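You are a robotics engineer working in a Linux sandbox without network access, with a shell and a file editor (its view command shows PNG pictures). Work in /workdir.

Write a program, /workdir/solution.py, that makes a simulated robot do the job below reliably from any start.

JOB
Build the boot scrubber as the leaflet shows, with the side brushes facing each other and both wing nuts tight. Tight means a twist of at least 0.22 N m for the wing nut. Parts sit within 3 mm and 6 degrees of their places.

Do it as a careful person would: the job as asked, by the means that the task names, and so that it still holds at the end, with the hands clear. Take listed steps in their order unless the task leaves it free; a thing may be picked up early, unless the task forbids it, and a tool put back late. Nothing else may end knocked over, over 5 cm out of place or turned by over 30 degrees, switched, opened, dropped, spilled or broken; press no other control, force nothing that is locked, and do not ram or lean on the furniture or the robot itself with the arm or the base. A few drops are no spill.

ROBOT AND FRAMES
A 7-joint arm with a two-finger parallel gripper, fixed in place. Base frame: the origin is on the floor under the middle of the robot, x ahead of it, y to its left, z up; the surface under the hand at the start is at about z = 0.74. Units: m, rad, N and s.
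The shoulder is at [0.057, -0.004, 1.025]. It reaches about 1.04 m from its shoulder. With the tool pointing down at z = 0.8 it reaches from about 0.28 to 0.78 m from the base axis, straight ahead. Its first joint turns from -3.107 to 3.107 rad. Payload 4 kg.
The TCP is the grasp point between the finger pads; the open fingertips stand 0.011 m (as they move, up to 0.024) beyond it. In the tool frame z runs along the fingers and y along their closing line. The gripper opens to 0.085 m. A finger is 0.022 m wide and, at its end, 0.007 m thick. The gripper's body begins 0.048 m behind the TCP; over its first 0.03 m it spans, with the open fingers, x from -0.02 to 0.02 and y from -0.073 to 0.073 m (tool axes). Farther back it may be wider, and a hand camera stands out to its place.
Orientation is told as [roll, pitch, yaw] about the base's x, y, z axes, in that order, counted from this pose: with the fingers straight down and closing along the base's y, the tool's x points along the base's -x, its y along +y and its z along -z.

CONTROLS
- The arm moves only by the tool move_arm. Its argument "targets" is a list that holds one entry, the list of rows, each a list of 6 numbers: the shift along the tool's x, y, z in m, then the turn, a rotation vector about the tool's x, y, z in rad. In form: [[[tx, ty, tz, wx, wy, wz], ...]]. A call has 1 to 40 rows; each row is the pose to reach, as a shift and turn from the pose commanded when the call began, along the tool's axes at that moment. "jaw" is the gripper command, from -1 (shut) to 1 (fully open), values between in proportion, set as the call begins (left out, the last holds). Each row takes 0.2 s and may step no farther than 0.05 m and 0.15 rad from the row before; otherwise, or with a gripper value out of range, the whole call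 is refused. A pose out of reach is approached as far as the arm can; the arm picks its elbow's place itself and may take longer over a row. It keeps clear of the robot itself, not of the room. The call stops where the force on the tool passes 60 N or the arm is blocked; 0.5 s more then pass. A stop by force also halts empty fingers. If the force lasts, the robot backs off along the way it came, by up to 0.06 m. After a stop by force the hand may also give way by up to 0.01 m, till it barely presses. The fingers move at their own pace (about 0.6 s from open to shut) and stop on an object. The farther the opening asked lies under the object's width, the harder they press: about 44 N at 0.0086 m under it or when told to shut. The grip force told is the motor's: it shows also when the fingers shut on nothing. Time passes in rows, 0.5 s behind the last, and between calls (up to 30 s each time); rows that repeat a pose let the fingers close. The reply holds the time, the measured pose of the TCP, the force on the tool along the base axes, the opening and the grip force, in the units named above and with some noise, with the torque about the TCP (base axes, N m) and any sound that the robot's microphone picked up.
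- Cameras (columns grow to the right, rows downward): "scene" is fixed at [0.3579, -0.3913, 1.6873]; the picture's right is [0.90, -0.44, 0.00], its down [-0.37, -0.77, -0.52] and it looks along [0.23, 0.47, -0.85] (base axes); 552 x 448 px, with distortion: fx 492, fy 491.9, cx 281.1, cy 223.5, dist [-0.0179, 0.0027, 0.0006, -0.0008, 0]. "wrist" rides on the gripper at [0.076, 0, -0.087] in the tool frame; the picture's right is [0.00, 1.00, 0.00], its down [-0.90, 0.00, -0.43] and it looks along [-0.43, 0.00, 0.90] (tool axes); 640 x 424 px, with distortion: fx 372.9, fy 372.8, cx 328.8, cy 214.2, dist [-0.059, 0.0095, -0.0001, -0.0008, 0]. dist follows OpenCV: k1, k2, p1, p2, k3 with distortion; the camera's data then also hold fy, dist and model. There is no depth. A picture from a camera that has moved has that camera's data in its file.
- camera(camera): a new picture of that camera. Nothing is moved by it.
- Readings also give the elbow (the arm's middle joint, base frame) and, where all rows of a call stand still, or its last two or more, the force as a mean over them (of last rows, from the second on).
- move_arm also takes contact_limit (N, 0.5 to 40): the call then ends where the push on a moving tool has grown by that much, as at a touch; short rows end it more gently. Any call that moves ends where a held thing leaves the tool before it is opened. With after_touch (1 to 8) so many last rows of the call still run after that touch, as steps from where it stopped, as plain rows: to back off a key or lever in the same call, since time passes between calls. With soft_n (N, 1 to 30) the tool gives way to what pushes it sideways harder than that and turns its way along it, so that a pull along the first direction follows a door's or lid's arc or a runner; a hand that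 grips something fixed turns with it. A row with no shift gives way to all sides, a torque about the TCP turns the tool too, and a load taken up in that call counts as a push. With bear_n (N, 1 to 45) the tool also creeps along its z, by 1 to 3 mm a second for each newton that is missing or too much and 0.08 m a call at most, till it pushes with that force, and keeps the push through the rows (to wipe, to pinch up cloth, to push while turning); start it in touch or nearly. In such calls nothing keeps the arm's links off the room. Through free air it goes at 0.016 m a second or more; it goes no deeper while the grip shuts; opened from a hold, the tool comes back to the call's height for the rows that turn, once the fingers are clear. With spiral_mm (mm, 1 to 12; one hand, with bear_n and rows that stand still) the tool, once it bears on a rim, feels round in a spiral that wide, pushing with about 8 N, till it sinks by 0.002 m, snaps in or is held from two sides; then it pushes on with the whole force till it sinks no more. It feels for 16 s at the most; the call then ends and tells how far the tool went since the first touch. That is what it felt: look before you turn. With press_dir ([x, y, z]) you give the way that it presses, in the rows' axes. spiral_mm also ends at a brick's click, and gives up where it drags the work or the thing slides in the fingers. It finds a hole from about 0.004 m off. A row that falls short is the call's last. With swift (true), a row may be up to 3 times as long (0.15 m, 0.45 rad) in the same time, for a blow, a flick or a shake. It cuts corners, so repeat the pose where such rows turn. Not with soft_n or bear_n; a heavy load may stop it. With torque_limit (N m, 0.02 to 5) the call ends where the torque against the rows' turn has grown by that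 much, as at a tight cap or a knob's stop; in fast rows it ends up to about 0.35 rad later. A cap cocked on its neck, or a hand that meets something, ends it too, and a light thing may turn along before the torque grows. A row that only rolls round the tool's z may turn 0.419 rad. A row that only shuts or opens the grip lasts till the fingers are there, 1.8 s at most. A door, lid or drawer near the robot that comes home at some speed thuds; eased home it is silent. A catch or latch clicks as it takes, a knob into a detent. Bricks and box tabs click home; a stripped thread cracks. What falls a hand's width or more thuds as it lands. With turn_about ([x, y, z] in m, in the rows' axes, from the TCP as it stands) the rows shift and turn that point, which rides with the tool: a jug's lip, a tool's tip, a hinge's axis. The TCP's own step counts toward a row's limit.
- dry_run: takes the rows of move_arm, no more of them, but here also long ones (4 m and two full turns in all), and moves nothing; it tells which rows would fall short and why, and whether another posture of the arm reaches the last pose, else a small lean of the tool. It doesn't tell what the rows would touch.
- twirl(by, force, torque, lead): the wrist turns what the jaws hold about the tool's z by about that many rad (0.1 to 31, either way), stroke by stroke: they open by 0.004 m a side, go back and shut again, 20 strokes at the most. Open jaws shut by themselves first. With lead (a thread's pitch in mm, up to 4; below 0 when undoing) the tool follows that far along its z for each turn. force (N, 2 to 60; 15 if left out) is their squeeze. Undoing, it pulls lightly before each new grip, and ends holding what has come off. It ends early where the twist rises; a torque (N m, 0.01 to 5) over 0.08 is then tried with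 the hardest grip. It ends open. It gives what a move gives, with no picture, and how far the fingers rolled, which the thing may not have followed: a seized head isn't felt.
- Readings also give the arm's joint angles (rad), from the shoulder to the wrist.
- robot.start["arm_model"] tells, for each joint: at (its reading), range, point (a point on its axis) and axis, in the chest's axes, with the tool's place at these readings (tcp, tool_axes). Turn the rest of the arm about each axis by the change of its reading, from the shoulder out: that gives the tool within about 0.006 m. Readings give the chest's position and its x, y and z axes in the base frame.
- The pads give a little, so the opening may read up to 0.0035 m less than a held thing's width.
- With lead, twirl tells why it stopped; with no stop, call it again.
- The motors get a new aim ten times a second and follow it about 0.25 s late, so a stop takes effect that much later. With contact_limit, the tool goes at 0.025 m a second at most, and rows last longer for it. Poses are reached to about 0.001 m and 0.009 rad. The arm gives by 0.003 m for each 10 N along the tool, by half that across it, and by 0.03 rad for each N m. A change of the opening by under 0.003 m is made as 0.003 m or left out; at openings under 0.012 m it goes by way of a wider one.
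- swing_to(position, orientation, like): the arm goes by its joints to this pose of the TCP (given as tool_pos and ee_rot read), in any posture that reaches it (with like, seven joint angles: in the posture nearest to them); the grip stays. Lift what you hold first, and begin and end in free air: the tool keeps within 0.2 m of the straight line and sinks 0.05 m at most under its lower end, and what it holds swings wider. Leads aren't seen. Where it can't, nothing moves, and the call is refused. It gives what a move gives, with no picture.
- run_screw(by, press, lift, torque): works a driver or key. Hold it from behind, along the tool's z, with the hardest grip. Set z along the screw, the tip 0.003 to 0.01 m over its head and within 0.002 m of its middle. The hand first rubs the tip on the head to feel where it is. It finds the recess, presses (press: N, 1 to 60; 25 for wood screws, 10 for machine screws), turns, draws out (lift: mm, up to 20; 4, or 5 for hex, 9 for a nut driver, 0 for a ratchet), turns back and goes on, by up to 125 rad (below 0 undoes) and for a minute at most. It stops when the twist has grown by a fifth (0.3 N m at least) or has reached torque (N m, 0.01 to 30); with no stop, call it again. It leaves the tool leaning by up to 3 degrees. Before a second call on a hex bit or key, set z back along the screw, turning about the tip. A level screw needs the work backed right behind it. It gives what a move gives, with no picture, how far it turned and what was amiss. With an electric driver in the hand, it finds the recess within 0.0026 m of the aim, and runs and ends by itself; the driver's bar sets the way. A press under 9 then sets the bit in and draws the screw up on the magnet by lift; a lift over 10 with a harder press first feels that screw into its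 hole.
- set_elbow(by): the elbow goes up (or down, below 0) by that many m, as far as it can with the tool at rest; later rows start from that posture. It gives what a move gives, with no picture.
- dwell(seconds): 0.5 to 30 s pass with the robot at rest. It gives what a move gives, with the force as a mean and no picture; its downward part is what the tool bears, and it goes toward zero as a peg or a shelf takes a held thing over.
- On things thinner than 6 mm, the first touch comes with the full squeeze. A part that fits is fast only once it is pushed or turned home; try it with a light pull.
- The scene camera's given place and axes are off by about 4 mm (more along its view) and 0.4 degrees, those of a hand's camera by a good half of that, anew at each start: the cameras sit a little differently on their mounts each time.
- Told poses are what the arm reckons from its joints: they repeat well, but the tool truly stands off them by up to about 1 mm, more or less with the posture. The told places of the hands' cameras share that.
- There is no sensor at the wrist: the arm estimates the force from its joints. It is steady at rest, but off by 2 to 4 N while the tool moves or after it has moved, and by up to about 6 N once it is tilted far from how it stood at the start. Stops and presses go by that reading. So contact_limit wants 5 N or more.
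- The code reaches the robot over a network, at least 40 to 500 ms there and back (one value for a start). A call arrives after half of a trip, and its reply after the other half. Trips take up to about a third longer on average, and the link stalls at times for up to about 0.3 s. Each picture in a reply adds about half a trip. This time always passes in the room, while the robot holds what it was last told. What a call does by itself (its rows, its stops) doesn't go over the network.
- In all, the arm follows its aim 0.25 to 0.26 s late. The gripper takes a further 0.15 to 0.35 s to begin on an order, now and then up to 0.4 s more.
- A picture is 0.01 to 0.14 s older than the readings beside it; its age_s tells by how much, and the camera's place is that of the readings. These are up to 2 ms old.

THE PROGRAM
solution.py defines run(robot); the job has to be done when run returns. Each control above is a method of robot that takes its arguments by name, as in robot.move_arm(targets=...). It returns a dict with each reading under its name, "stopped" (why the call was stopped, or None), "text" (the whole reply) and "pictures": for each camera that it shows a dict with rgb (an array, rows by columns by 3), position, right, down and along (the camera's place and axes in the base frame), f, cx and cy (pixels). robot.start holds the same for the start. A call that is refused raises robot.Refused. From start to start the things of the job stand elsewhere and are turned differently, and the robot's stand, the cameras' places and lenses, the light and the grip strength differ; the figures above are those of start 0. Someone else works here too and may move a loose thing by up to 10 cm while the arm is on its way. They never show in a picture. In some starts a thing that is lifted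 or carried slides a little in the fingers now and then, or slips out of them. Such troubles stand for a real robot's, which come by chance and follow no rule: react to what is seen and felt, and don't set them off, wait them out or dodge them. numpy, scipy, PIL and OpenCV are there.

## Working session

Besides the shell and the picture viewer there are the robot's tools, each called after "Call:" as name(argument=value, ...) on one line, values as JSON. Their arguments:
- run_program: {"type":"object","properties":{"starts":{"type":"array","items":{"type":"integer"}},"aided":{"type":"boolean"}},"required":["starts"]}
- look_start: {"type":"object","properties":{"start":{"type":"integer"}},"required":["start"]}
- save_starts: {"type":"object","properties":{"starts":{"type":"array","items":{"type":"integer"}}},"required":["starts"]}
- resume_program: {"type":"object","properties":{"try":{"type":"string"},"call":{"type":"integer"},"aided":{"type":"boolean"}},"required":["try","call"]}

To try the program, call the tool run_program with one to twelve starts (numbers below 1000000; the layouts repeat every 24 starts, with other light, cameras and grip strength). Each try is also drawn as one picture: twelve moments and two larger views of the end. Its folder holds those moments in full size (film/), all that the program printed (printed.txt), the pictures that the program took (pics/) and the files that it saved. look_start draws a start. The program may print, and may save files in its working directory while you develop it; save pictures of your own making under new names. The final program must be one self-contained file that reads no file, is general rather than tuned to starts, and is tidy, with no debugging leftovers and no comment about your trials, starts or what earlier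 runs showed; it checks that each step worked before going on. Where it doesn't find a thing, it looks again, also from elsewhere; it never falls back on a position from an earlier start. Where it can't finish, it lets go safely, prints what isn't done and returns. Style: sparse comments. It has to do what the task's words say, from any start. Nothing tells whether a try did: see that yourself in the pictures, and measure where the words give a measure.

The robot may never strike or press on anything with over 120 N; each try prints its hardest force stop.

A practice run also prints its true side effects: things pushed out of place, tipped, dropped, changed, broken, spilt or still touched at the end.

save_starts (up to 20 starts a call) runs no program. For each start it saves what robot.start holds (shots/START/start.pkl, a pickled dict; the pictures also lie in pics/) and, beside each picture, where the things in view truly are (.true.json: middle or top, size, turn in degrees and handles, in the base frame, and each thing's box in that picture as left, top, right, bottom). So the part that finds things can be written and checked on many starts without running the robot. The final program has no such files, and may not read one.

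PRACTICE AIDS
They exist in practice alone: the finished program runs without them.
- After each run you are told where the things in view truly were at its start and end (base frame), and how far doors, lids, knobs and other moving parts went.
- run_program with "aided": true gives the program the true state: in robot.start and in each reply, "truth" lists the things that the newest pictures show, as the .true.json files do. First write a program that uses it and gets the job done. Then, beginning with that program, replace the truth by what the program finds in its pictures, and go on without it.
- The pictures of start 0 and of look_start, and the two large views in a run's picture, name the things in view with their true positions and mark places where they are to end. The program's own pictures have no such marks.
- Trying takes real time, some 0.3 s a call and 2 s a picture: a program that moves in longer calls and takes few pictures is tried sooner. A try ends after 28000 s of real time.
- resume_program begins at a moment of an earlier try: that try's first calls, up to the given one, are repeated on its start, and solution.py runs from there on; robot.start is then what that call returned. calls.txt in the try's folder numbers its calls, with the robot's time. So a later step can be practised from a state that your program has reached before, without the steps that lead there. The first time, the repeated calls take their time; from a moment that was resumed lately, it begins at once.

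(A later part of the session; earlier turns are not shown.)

View /workdir/v/sheet0.png

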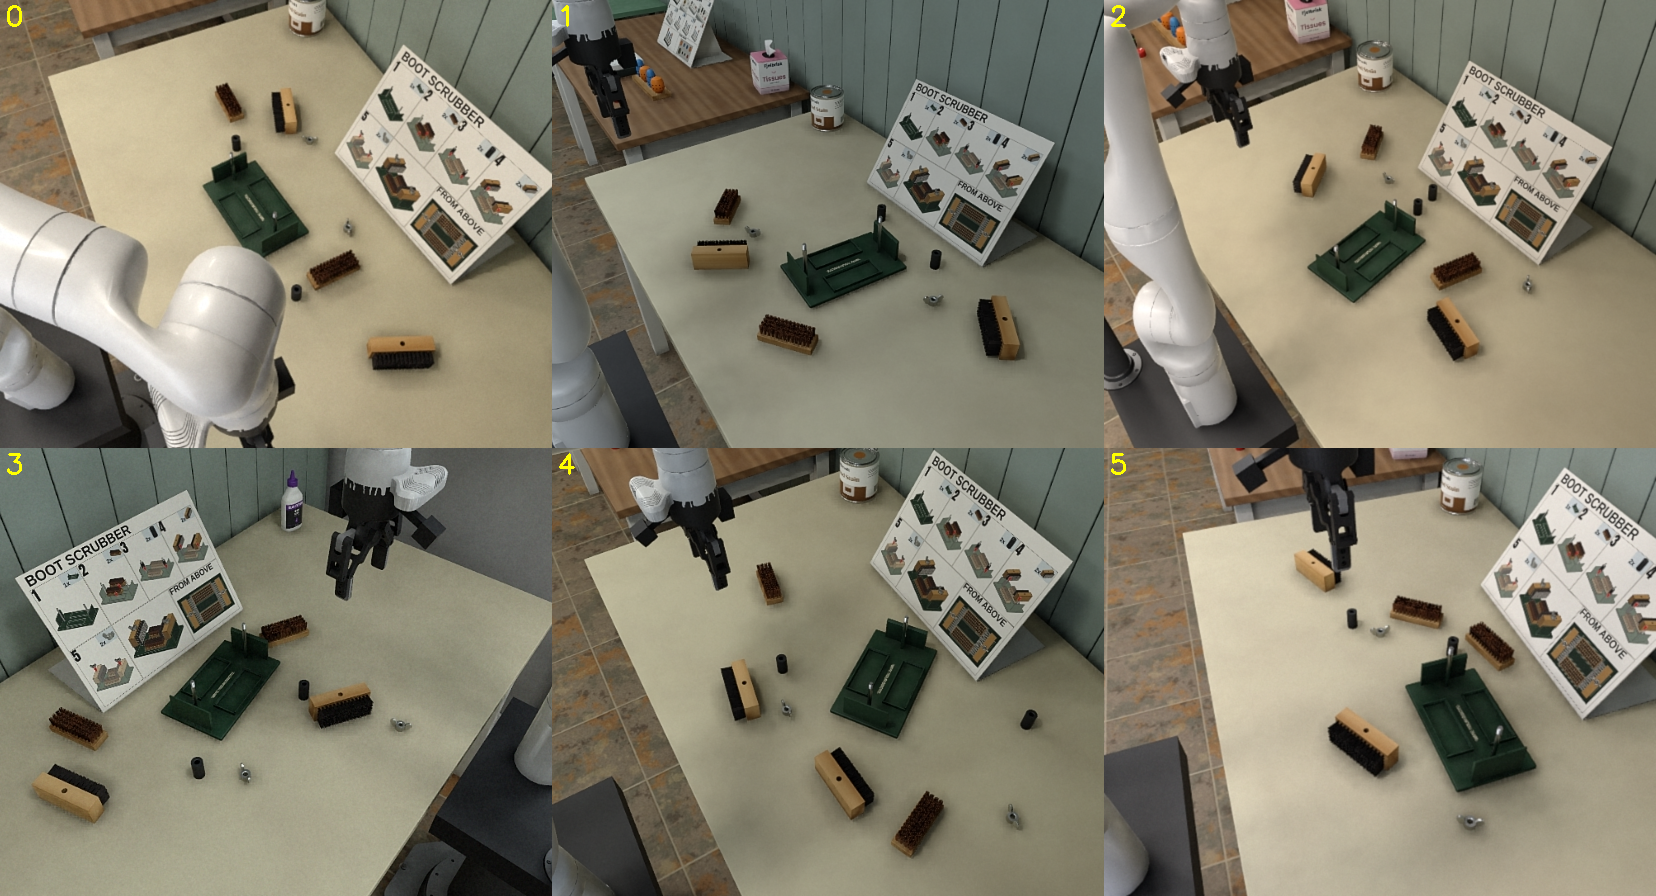

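View /workdir/v/sheet1.png

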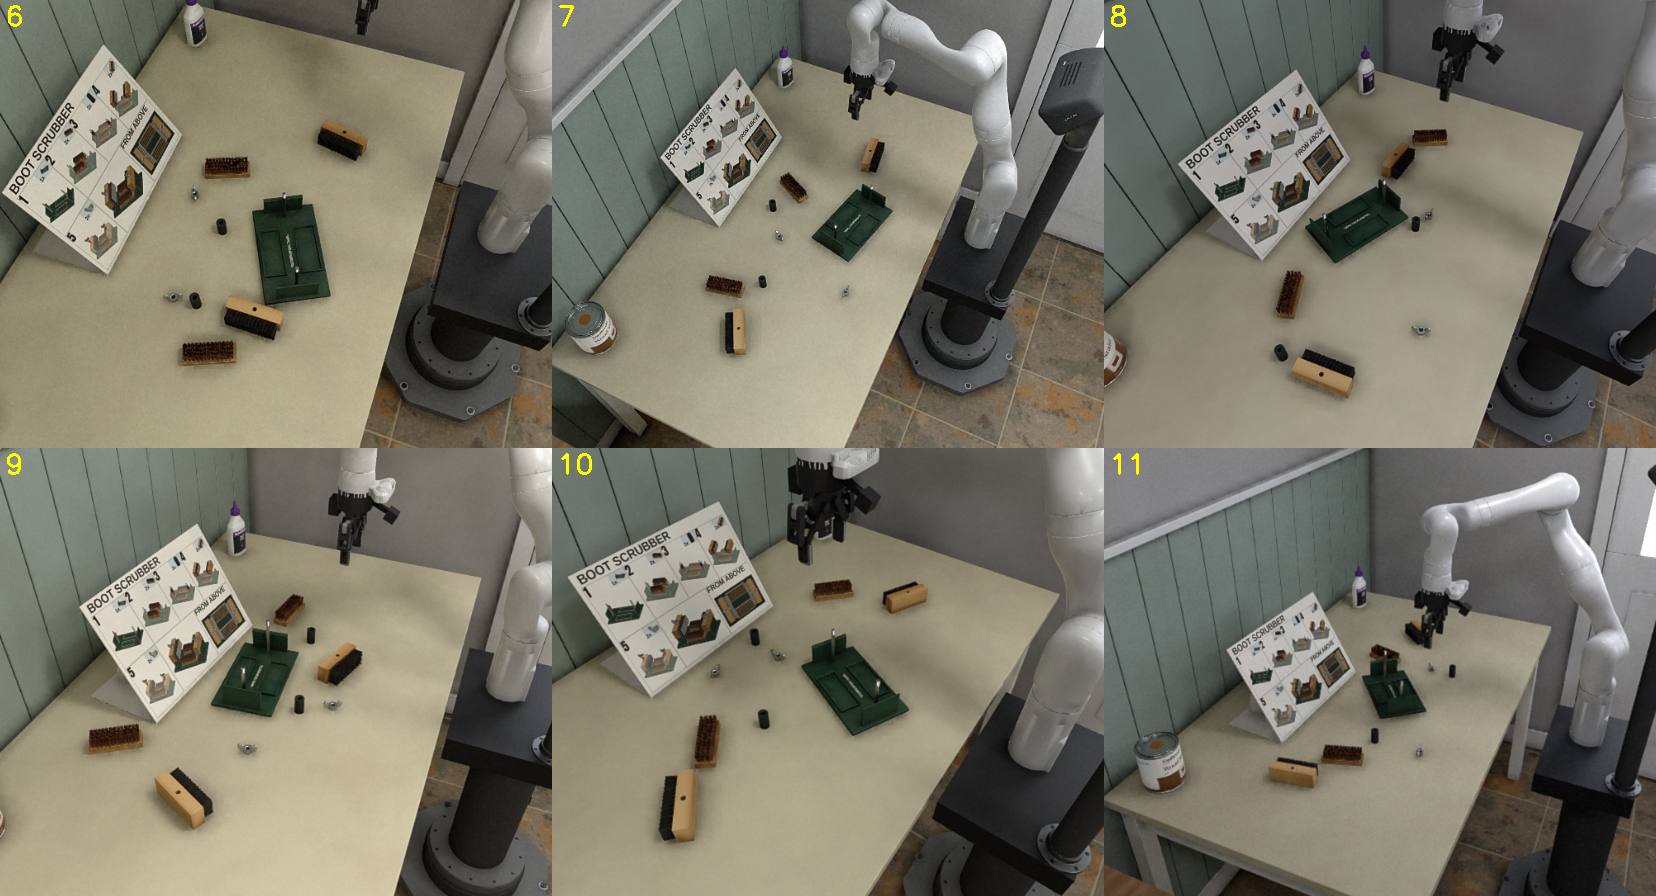

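View /workdir/v/sheet2.png

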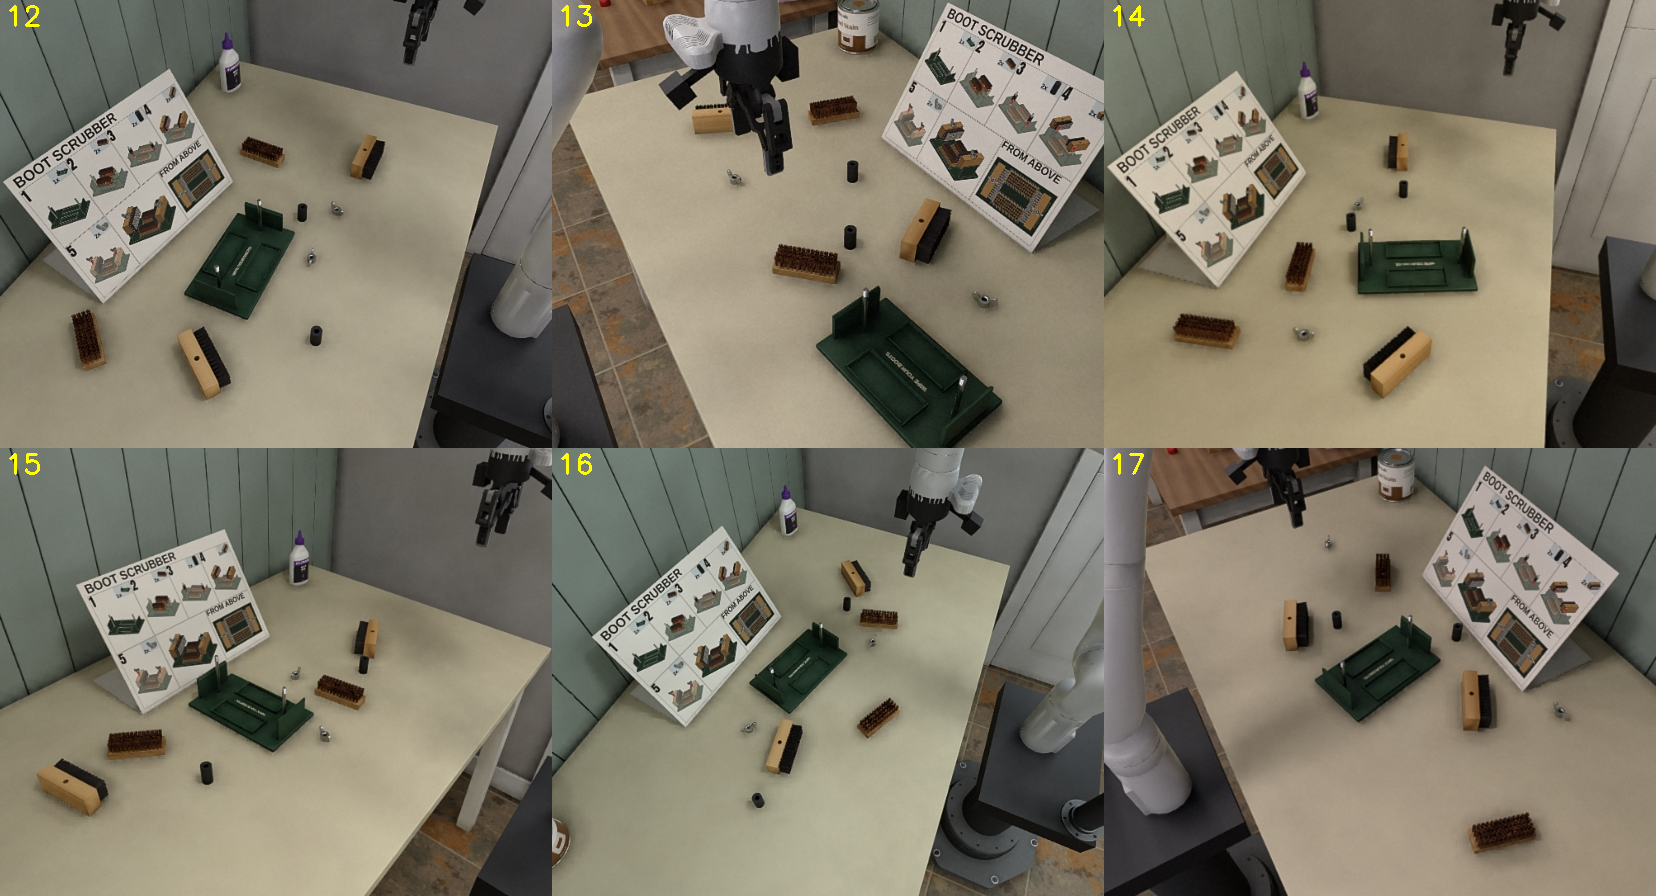

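View /workdir/v/sheet3.png

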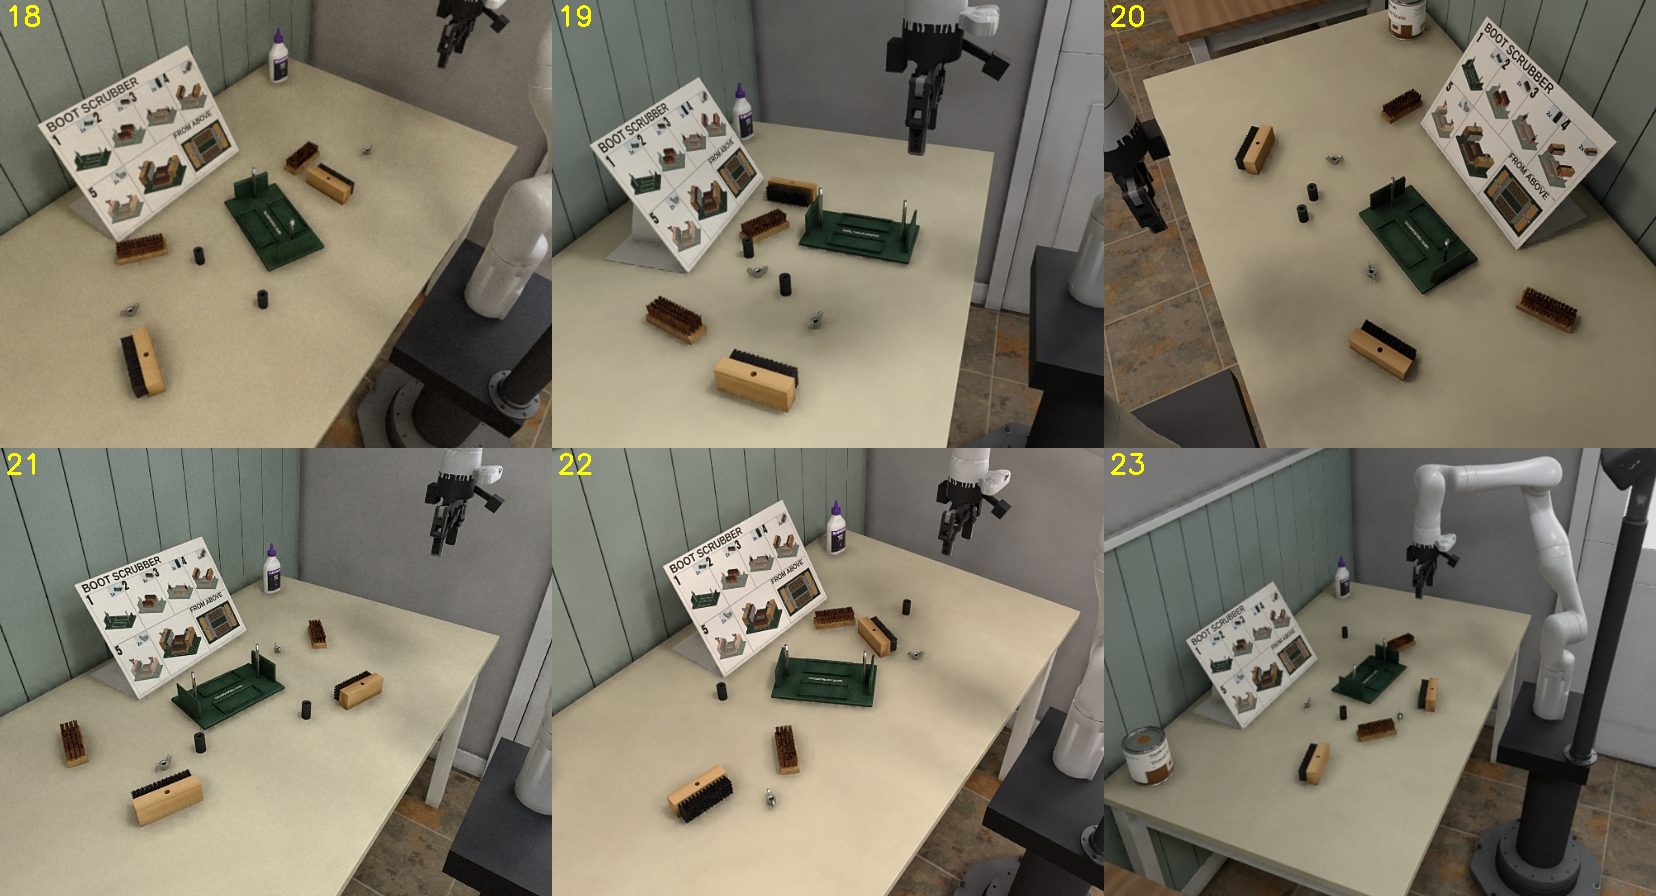

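```bash
cd /workdir; cat > dev/lib0.py <<'E'
import numpy as np, cv2, pickle
from scipy.spatial.transform import Rotation as Rot
R0=np.diag([-1.,1,-1])
CAM=np.array([0.076,0,-0.087])
def rot_of(e): return Rot.from_euler('xyz',e).as_matrix()@R0
def down(yaw,pitch=0,roll=0): return Rot.from_euler('xyz',[roll,pitch,yaw]).as_matrix()@R0
class Arm:
    def __init__(s,robot):
        s.r=robot; s.last=robot.start; s.sync(); s.n=0
    def sync(s):
        s.p=np.array(s.last['tool_pos']); s.R=rot_of(s.last['ee_rot'])
    def go(s,p,R=None,step=0.04,turn=0.14,**kw):
        R=s.R if R is None else R
        p=np.array(p,float)
        d=s.R.T@(p-s.p); w=Rot.from_matrix(s.R.T@R).as_rotvec()
        n=max(1,int(np.ceil(max(np.linalg.norm(d)/step,np.linalg.norm(w)/turn))))
        rows=[list(np.r_[d,w]*(i+1)/n) for i in range(n)]
        s.last=s.r.move_arm(targets=[[[float(x) for x in r] for r in rows]],**kw)
        s.p,s.R=p,R
        if s.last['stopped']: print('stopped',s.last['stopped']); s.sync()
        return s.last
    def shot(s,cam='wrist',name=None):
        r=s.r.camera(camera=cam)
        s.n+=1
        pickle.dump(r,open(f'shot_{name or s.n}.pkl','wb'))
        return r
def proj_ray(c,u,v):
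    K=np.array([[c['f'],0,c['cx']],[0,c['fy'],c['cy']],[0,0,1]])
    x,y=cv2.undistortPoints(np.array([[[u,v]]],float),K,np.array(c['dist'],float))[0,0]
    return x*np.array(c['right'])+y*np.array(c['down'])+np.array(c['along'])
def on_plane(c,u,v,z):
    d=proj_ray(c,u,v); p=np.array(c['position']); return p+d*(z-p[2])/d[2]
E
python3 -c "
import sys; sys.path.insert(0,'dev')
from lib0 import *
c=pickle.load(open('shots/0/start.pkl','rb'))['pictures']['scene']
print(on_plane(c,336,152,.74),on_plane(c,451,283,.74))
"
cp dev/lib0.py solution.py; cat >> solution.py <<'E'

def run(robot):
    a=Arm(robot)
    print(robot.start.get('truth'))
    r=a.go([0.55,0.1,1.05],down(0)); print(r['text']); print(r.keys(), r['pictures'].keys())
    r=a.go([0.72,0.22,1.0],down(-0.1,-0.6)); print(r['text'])
    a.shot()
    r=a.go([0.76,0.31,0.98],down(-0.1,-0.6)); print(r['text'])
    a.shot()
    r=a.go([0.76,0.11,0.98],down(-0.1,-0.6)); print(r['text'])
    a.shot()
    r=a.go([0.57,0.19,1.0],down(0.1)); a.shot()
    r=a.go([0.60,0.19,0.92],down(0.1)); a.shot()
    r=a.go([0.60,0.19,0.92],down(0.1,0.44)); a.shot()
    r=a.go([0.52,0.19,0.88],down(0.1,-0.6)); a.shot()
    r=a.go([0.60,0.19,0.95],down(0.1))
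    r=a.go([0.736,0.054,0.80],down(0)); a.shot()
    r=a.go([0.656,-0.026,0.83],down(0)); a.shot()
    r=a.go([0.56,-0.042,0.83],down(0)); a.shot()
    r=a.go([0.684,-0.241,0.83],down(0)); a.shot()
    print(r['text'])
E
```

```text
[0.82856906 0.26106532 0.74      ] [ 0.87172811 -0.15663197  0.74      ]
```

Call:
run_program(starts=[0], aided=true)

```text
start 0: the program ran to its end; ended at 30 s after 24 calls; force stops 0; side effects: none; picture: runs/004_start0/film.png
truly, at the start (base frame, m): scrubber base middle [0.569, 0.192, 0.795], turned 96.0 degrees; sole brush middle [0.642, 0.52, 0.759], turned 89.0 degrees; riser sleeve middle [0.604, 0.379, 0.76], turned 13.0 degrees; side brush middle [0.755, 0.423, 0.762], turned -19.0 degrees; sole brush middle [0.656, -0.026, 0.759], turned 1.0 degrees; riser sleeve middle [0.56, -0.042, 0.76], turned 61.0 degrees; side brush middle [0.684, -0.241, 0.762], turned 66.0 degrees; wing nut middle [0.778, 0.319, 0.751], turned -34.0 degrees; wing nut middle [0.736, 0.054, 0.751], turned -115.0 degrees
truly, at the end (base frame, m): scrubber base middle [0.569, 0.192, 0.795], turned 96.0 degrees; sole brush middle [0.642, 0.52, 0.759], turned 89.0 degrees; riser sleeve middle [0.604, 0.379, 0.76], turned 13.0 degrees; side brush middle [0.755, 0.423, 0.762], turned -19.0 degrees; sole brush middle [0.656, -0.026, 0.759], turned 1.0 degrees; riser sleeve middle [0.56, -0.042, 0.76], turned 61.0 degrees; side brush middle [0.684, -0.241, 0.762], turned 66.0 degrees; wing nut middle [0.778, 0.319, 0.751], turned -34.0 degrees; leaflet middle [0.935, 0.061, 0.873], turned -83.0 degrees
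, 0.0]
wrist_force: [0.6, 3.3, -0.5]
moment: [-0.56, -0.01, 0.06]
grip_width: 0.0852
grip_force: 0.1
joint angles: [0.621, 0.52, 0.747, 1.26, -0.346, 1.489, -3.058]
elbow: [0.2371, 0.1181, 1.3879]
joints allow a turn about the tool's z of: [0.524, -6.283]
chest position: [-0.0001, 0.0, 1.0248]
chest axes: [[1.0, 0.0, 0.0], [0.0, 1.0, 0.0], [0.0, 0.0, 1.0]]
dict_keys(['stopped', 'text', 'clock', 'tool_pos', 'ee_rot', 'wrist_force', 'moment', 'grip_width', 'grip_force', 'joint angles', 'elbow', "joints allow a turn about the tool's z of", 'chest position', 'chest axes', 'truth', 'pictures']) dict_keys([])
clock: 5.4
tool_pos: [0.7201, 0.2181, 1.0007]
ee_rot: [-0.002, -0.597, -0.098]
wrist_force: [0.6, -1.8, -1.2]
moment: [0.24, -0.01, -0.05]
grip_width: 0.0852
grip_force: 0.1
joint angles: [1.04, 0.901, 1.286, 1.328, -0.897, 0.911, -3.06]
elbow: [0.2368, 0.2831, 1.2822]
joints allow a turn about the tool's z of: [0.0, -6.283]
chest position: [-0.0001, 0.0, 1.0248]
chest axes: [[1.0, 0.0001, 0.0], [-0.0001, 1.0, 0.0001], [0.0, -0.0001, 1.0]]
clock: 6.9
tool_pos: [0.7433, 0.2735, 0.9875]
ee_rot: [-0.003, -0.6, -0.101]
wrist_force: [0.4, -1.7, -0.3]
moment: [0.11, -0.02, 0.15]
grip_width: 0.0852
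grip_force: 0.0
joint angles: [1.026, 1.326, 1.923, 1.143, -1.522, 1.389, -3.07]
elbow: [0.284, 0.3429, 1.1211]
out of reach, approached as far as the arm can: row 2 (row 2: joint 7 at its end (1 is at the shoulder); short by 0.007 m and 0.0 rad)
joints allow a turn about the tool's z of: [0.0, -6.109]
chest position: [-0.0001, 0.0, 1.0248]
chest axes: [[1.0, 0.0001, 0.0], [-0.0001, 1.0, 0.0], [0.0, 0.0, 1.0]]
clock: 9.3
tool_pos: [0.7444, 0.0747, 0.9882]
ee_rot: [0.0, -0.602, -0.099]
wrist_force: [2.2, -1.2, -0.4]
moment: [0.19, 0.11, -0.05]
grip_width: 0.0852
grip_force: 0.2
joint angles: [0.829, 1.255, 1.868, 1.447, -1.614, 1.389, -2.553]
elbow: [0.341, 0.2871, 1.1501]
joints allow a turn about the tool's z of: [0.349, -5.934]
chest position: [-0.0001, 0.0, 1.0248]
chest axes: [[1.0, 0.0, 0.0], [0.0, 1.0, 0.0], [0.0, 0.0, 1.0]]
clock: 29.5
tool_pos: [0.6684, -0.2764, 0.8377]
ee_rot: [0.001, 0.006, 0.003]
wrist_force: [0.1, 1.6, -1.1]
moment: [-0.32, 0.02, 0.07]
grip_width: 0.0852
grip_force: 0.0
joint angles: [-0.112, 1.203, 1.098, 0.806, -0.981, 1.518, -2.328]
elbow: [0.451, -0.0532, 1.171]
joints allow a turn about the tool's z of: [0.698, -5.76]
chest position: [-0.0001, 0.0001, 1.0248]
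chest axes: [[1.0, -0.0001, 0.0], [0.0001, 1.0, -0.0001], [0.0, 0.0001, 1.0]]
```

```bash
cd /workdir; ls runs/004_start0 runs/004_start0/pics; cat runs/004_start0/calls.txt | cut -c1-200; head -c 1500 runs/004_start0/printed.txt; cat runs/004_start0/pics/001*.json
```

```text
runs/004_start0:
calls.txt
film
film.png
pics
printed.txt
shot_1.pkl
shot_10.pkl
shot_11.pkl
shot_2.pkl
shot_3.pkl
shot_4.pkl
shot_5.pkl
shot_6.pkl
shot_7.pkl
shot_8.pkl
shot_9.pkl
solution.py

runs/004_start0/pics:
000_scene.json
000_scene.png
000_wrist.json
000_wrist.png
004_wrist.json
004_wrist.png
006_wrist.json
006_wrist.png
008_wrist.json
008_wrist.png
011_wrist.json
011_wrist.png
013_wrist.json
013_wrist.png
015_wrist.json
015_wrist.png
018_wrist.json
018_wrist.png
021_wrist.json
021_wrist.png
024_wrist.json
024_wrist.png
026_wrist.json
026_wrist.png
028_wrist.json
028_wrist.png
1 3.6 s move_arm
2 5.4 s move_arm
3 5.5 s camera
4 6.9 s move_arm
5 7.0 s camera
6 9.3 s move_arm
7 9.4 s camera
8 12.0 s move_arm
9 12.1 s camera
10 14.1 s move_arm
11 14.2 s camera
12 16.7 s move_arm
13 16.7 s camera
14 19.4 s move_arm
15 19.5 s camera
16 21.5 s move_arm
17 24.2 s move_arm
18 24.3 s camera
19 26.3 s move_arm
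20 26.4 s camera
21 27.6 s move_arm
22 27.6 s camera
23 29.5 s move_arm
24 29.6 s camera
[{'name': 'scrubber base', 'centre': [0.569, 0.192, 0.795], 'size': [0.24, 0.145, 0.111], 'yaw': 96.0, 'tilt': 0, 'foot_top_z': [0.74, 0.851]}, {'name': 'sole brush', 'centre': [0.642, 0.52, 0.759], 'size': [0.11, 0.04, 0.038], 'yaw': 89.0, 'tilt': 0, 'foot_top_z': [0.74, 0.778]}, {'name': 'riser sleeve', 'centre': [0.604, 0.379, 0.76], 'size': [0.022, 0.021, 0.04], 'yaw': 13.0, 'tilt': 0, 'foot_top_z': [0.74, 0.78]}, {'name': 'side brush', 'centre': [0.755, 0.423, 0.762], 'size': [0.052, 0.12, 0.045], 'yaw': -19.0, 'tilt': 0, 'foot_top_z': [0.74, 0.785]}, {'name': 'sole brush', 'centre': [0.656, -0.026, 0.759], 'size': [0.11, 0.04, 0.038], 'yaw': 1.0, 'tilt': 0, 'foot_top_z': [0.74, 0.778]}, {'name': 'riser sleeve', 'centre': [0.56, -0.042, 0.76], 'size': [0.022, 0.021, 0.04], 'yaw': 61.0, 'tilt': 0, 'foot_top_z': [0.74, 0.78]}, {'name': 'side brush', 'centre': [0.684, -0.241, 0.762], 'size': [0.052, 0.12, 0.045], 'yaw': 66.0, 'tilt': 0, 'foot_top_z': [0.74, 0.785]}, {'name': 'wing nut', 'centre': [0.778, 0.319, 0.751], 'size': [0.043, 0.019, 0.022], 'yaw': -34.0, 'tilt': 0, 'foot_top_z': [0.74, 0.762]}, {'name': 'wing nut', 'centre': [0.736, 0.054, 0.751], 'size': [0.043, 0.019, 0.022], 'yaw': -115.0, 'tilt': 0, 'foot_top_z': [0.74, 0.762]}]
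clock: 3.6
tool_pos: [0.5498, 0.0984, 1.0501]
ee_rot: [0.0, 0.0, 0.0]
wrist_force: [0.6, 3.3, -0.5]
moment: [-0.56, -0.01, 0.06]
grip_width: 0.0852
grip_force: 0.1
joint angles: [0.621, 0.52, 0.747, 1.26, -0.346, 1.489, -3.058]
elbow: [cat: 'runs/004_start0/pics/001*.json': No such file or directory
```

View /workdir/runs/004_start0/film.png

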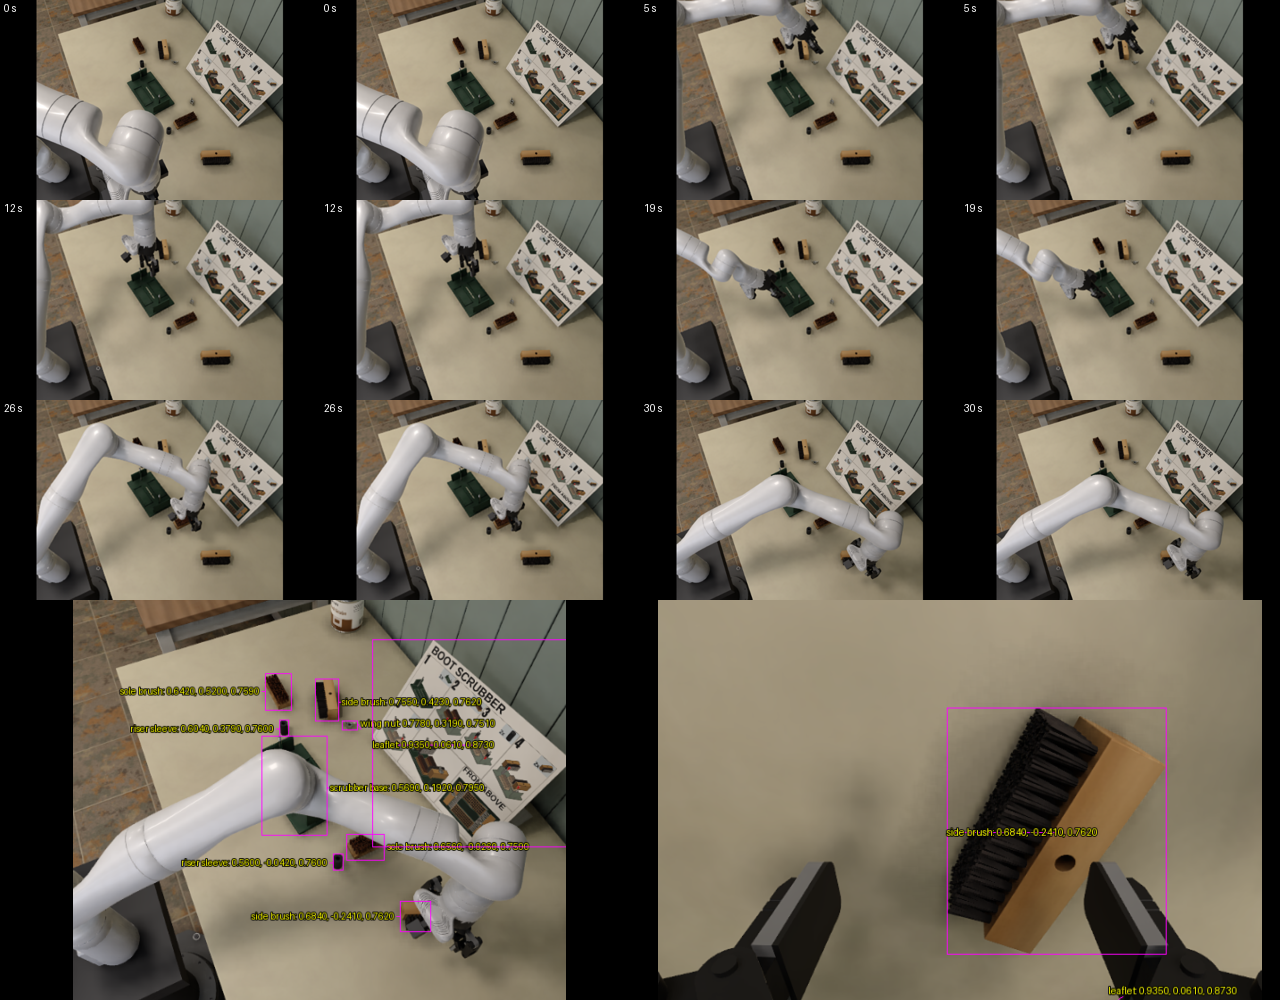

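```bash
cd /workdir; cat > dev/mont.py <<'E'
import sys,cv2,numpy as np
def mont(files,out,cols=2,scale=1.0,rot=False,gamma=1.0):
    ims=[]
    for f in files:
        im=cv2.imread(f) if isinstance(f,str) else f
        if rot: im=im[::-1,::-1].copy()
        if gamma!=1: im=(255*(im/255.)**gamma).astype(np.uint8)
        im=cv2.resize(im,None,fx=scale,fy=scale,interpolation=cv2.INTER_CUBIC if scale>1 else cv2.INTER_AREA)
        if isinstance(f,str): cv2.putText(im,f.split('/')[-1][:-4],(4,16),0,0.5,(0,255,255),1)
        ims.append(im)
    h=max(i.shape[0] for i in ims); w=max(i.shape[1] for i in ims)
    ims=[cv2.copyMakeBorder(i,0,h-i.shape[0],0,w-i.shape[1],0) for i in ims]
    while len(ims)%cols: ims.append(np.zeros_like(ims[0]))
    cv2.imwrite(out,np.vstack([np.hstack(ims[i:i+cols]) for i in range(0,len(ims),cols)]))
if __name__=='__main__':
    mont(sys.argv[6:],sys.argv[1],int(sys.argv[2]),float(sys.argv[3]),int(sys.argv[4]),float(sys.argv[5]))
E
P=runs/004_start0/pics; python3 dev/mont.py v/a.png 1 2 1 1 $P/008_wrist.png;  python3 dev/mont.py v/b.png 2 1.3 0 0.6 $P/011_wrist.png $P/013_wrist.png $P/015_wrist.png $P/018_wrist.png; python3 dev/mont.py v/c.png 2 1.3 0 0.7 $P/021_wrist.png $P/024_wrist.png $P/026_wrist.png $P/028_wrist.png
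```

```text
(no output)
```

View /workdir/v/a.png

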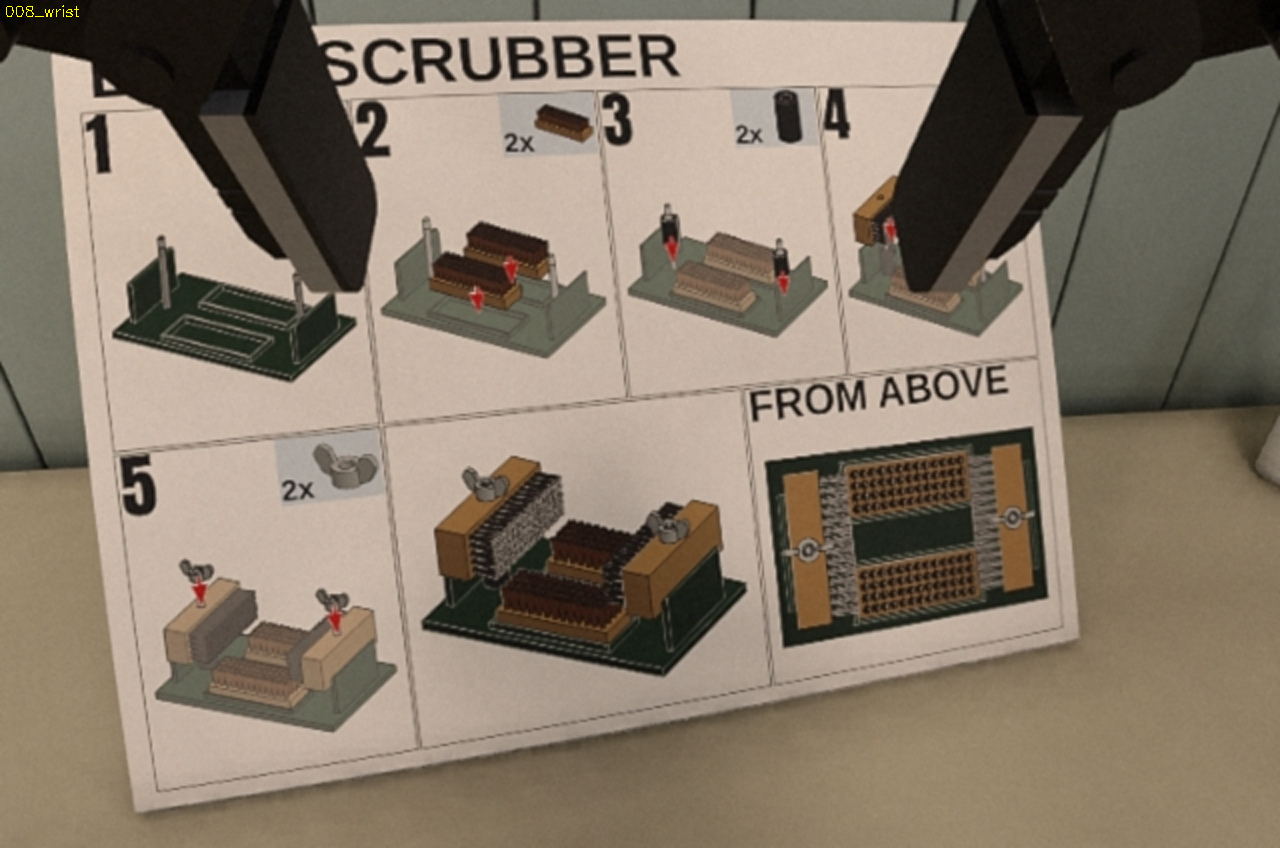

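View /workdir/v/b.png

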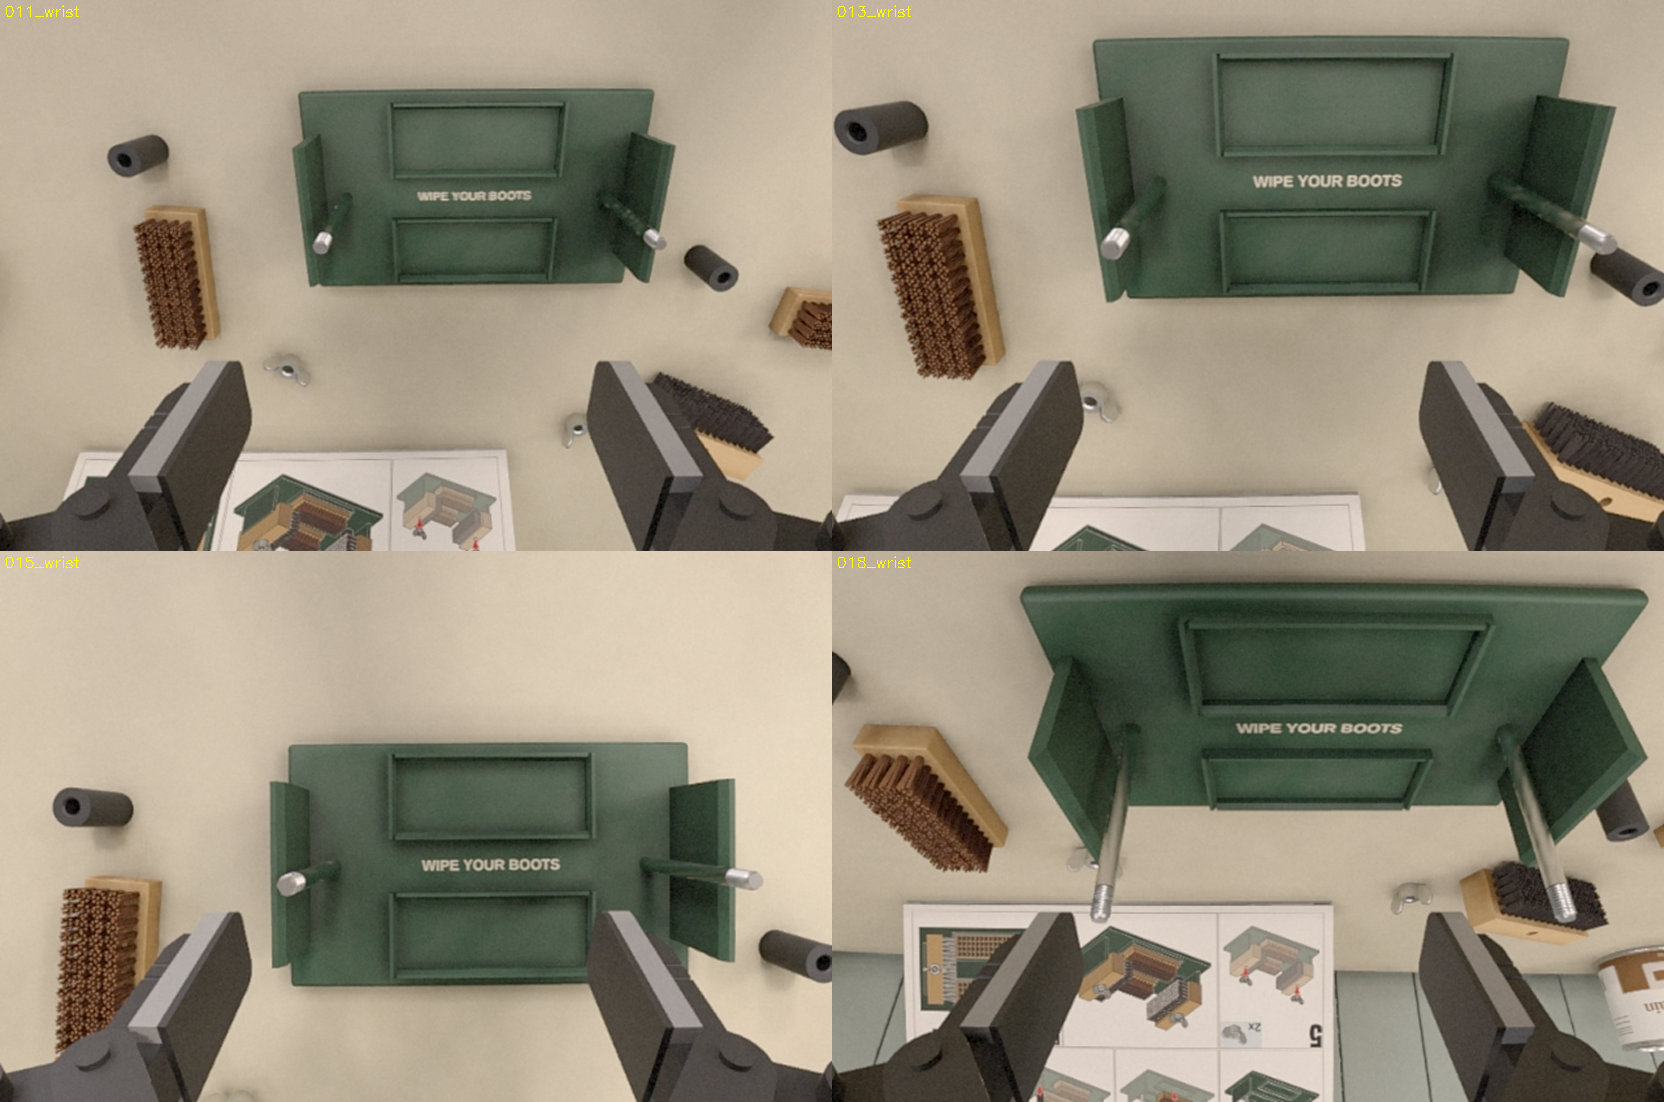

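View /workdir/v/c.png

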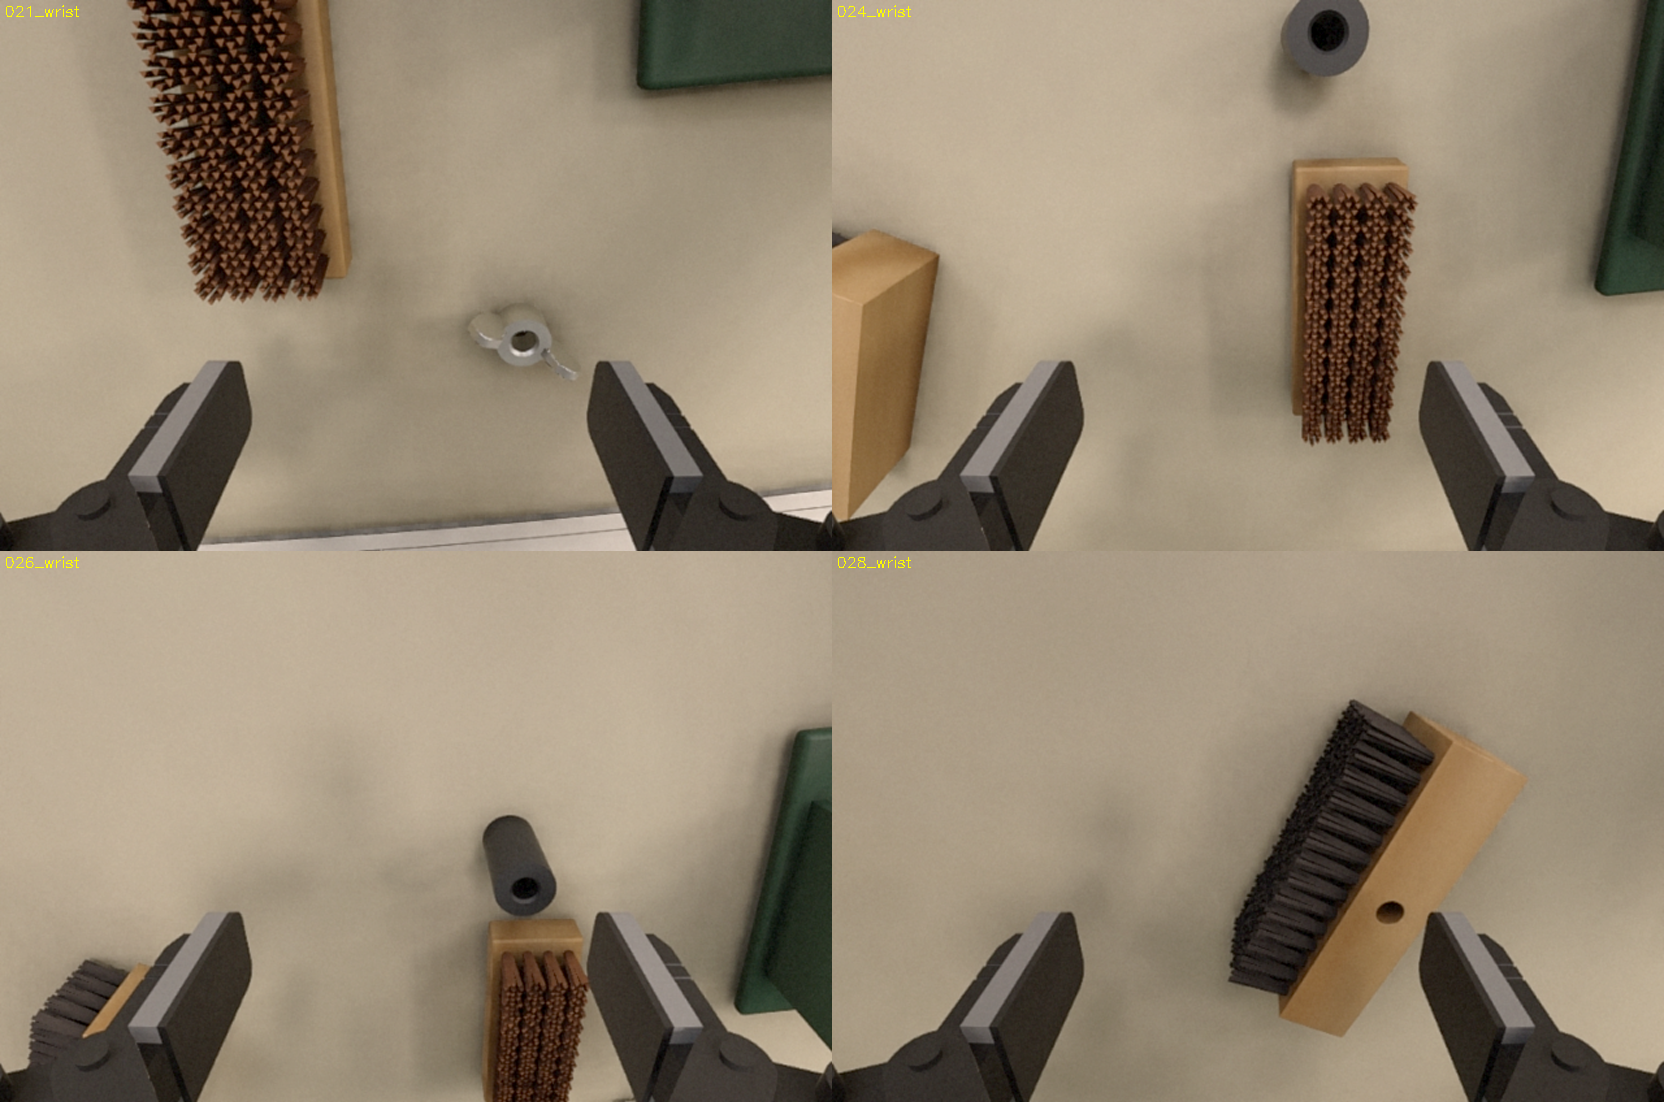

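```bash
cd /workdir; cat > dev/reach.py <<'E'
import pickle, json, numpy as np
for s in range(24):
    d=pickle.load(open(f'shots/{s}/start.pkl','rb'))
    t=json.load(open(f'shots/{s}/pics/000_scene.true.json'))['things']
    out=[]
    for x in t:
        c=np.array(x['centre'][:2])-[0.06,0]; y=np.radians(x['yaw'])
        if 'base' in x['name']:
            u=np.array([np.cos(y),np.sin(y)])*.09
            out.append(f"studs {np.linalg.norm(c+u):.3f} {np.linalg.norm(c-u):.3f}")
        elif np.linalg.norm(c)>0.72 or np.linalg.norm(c)<0.33:
            if 'side' in x['name']: y+=np.pi/2
            off=(np.degrees(y-np.arctan2(c[1],c[0]))+90)%180-90
            out.append(f"{x['name'][:5]} {np.linalg.norm(c):.2f} off {off:.0f}")
    print(s,' | '.join(out))
E
python3 dev/reach.py; python3 -c "
import pickle
for i in (1,2,3):
  r=pickle.load(open(f'runs/004_start0/shot_{i}.pkl','rb'));print(r.keys()); print([t for t in r.get('truth',[]) if t['name'] not in ('sole brush','side brush','wing nut','riser sleeve')])
print({k:v for k,v in r['pictures']['wrist'].items() if k!='rgb'}, r['tool_pos'], r['ee_rot'])
"
```

```text
0 studs 0.573 0.528 | sole  0.78 off 47 | side  0.81 off 40 | wing  0.79 off -58
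1 studs 0.480 0.652 | riser 0.77 off -59 | riser 0.73 off 62
2 studs 0.367 0.547 | sole  0.80 off 9
3 studs 0.622 0.655 | sole  0.88 off -21 | side  0.85 off -29 | wing  0.26 off -3
4 studs 0.590 0.757 | sole  0.77 off 36 | riser 0.84 off 1
5 studs 0.608 0.586 | side  0.74 off 59 | sole  0.75 off 84
6 studs 0.487 0.495 | wing  0.75 off -6
7 studs 0.358 0.451 | sole  0.80 off -25 | side  0.80 off 72
8 studs 0.552 0.661 | sole  0.73 off 79 | riser 0.76 off -19
9 studs 0.578 0.617 | sole  0.90 off -0 | side  0.79 off -72
10 studs 0.329 0.476
11 studs 0.647 0.541 | side  0.82 off -27 | side  0.74 off -14
12 studs 0.550 0.582 | sole  0.83 off -70
13 studs 0.493 0.574 | sole  0.88 off -45 | side  0.76 off -71
14 studs 0.594 0.416 | sole  0.90 off -17 | sole  0.74 off 89 | wing  0.72 off -25
15 studs 0.752 0.575 | sole  0.83 off 20 | side  0.90 off -25
16 studs 0.665 0.602
17 studs 0.389 0.568 | wing  0.76 off 15 | wing  0.78 off -72
18 studs 0.571 0.429 | sole  0.75 off 26 | wing  0.74 off 35
19 studs 0.385 0.564 | sole  0.78 off -39
20 studs 0.674 0.607 | sole  0.98 off -31 | side  0.77 off -15 | wing  0.76 off -74
21 studs 0.734 0.669 | sole  0.94 off -54 | wing  0.73 off 61 | wing  0.73 off -26
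22 studs 0.674 0.502 | riser 0.80 off -27 | side  0.78 off 35
23 studs 0.595 0.556 | side  0.73 off 59 | riser 0.78 off 3 | wing  0.73 off 70
dict_keys(['stopped', 'text', 'taken', 'truth', 'pictures'])
[{'name': 'scrubber base', 'centre': [0.569, 0.192, 0.795], 'size': [0.24, 0.145, 0.111], 'yaw': 96.0, 'tilt': 0, 'foot_top_z': [0.74, 0.851]}, {'name': 'leaflet', 'centre': [0.935, 0.061, 0.873], 'size': [0.42, 0.193, 0.265], 'yaw': -83.0, 'tilt': 0, 'foot_top_z': [0.74, 1.005]}]
dict_keys(['stopped', 'text', 'taken', 'truth', 'pictures'])
[{'name': 'scrubber base', 'centre': [0.569, 0.192, 0.795], 'size': [0.24, 0.145, 0.111], 'yaw': 96.0, 'tilt': 0, 'foot_top_z': [0.74, 0.851]}, {'name': 'leaflet', 'centre': [0.935, 0.061, 0.873], 'size': [0.42, 0.193, 0.265], 'yaw': -83.0, 'tilt': 0, 'foot_top_z': [0.74, 1.005]}]
dict_keys(['stopped', 'text', 'taken', 'truth', 'pictures'])
[{'name': 'scrubber base', 'centre': [0.569, 0.192, 0.795], 'size': [0.24, 0.145, 0.111], 'yaw': 96.0, 'tilt': 0, 'foot_top_z': [0.74, 0.851]}, {'name': 'leaflet', 'centre': [0.935, 0.061, 0.873], 'size': [0.42, 0.193, 0.265], 'yaw': -83.0, 'tilt': 0, 'foot_top_z': [0.74, 1.005]}]Traceback (most recent call last):
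  File "<string>", line 5, in <module>
    print({k:v for k,v in r['pictures']['wrist'].items() if k!='rgb'}, r['tool_pos'], r['ee_rot'])
                                                                       ~^^^^^^^^^^^^
KeyError: 'tool_pos'
```

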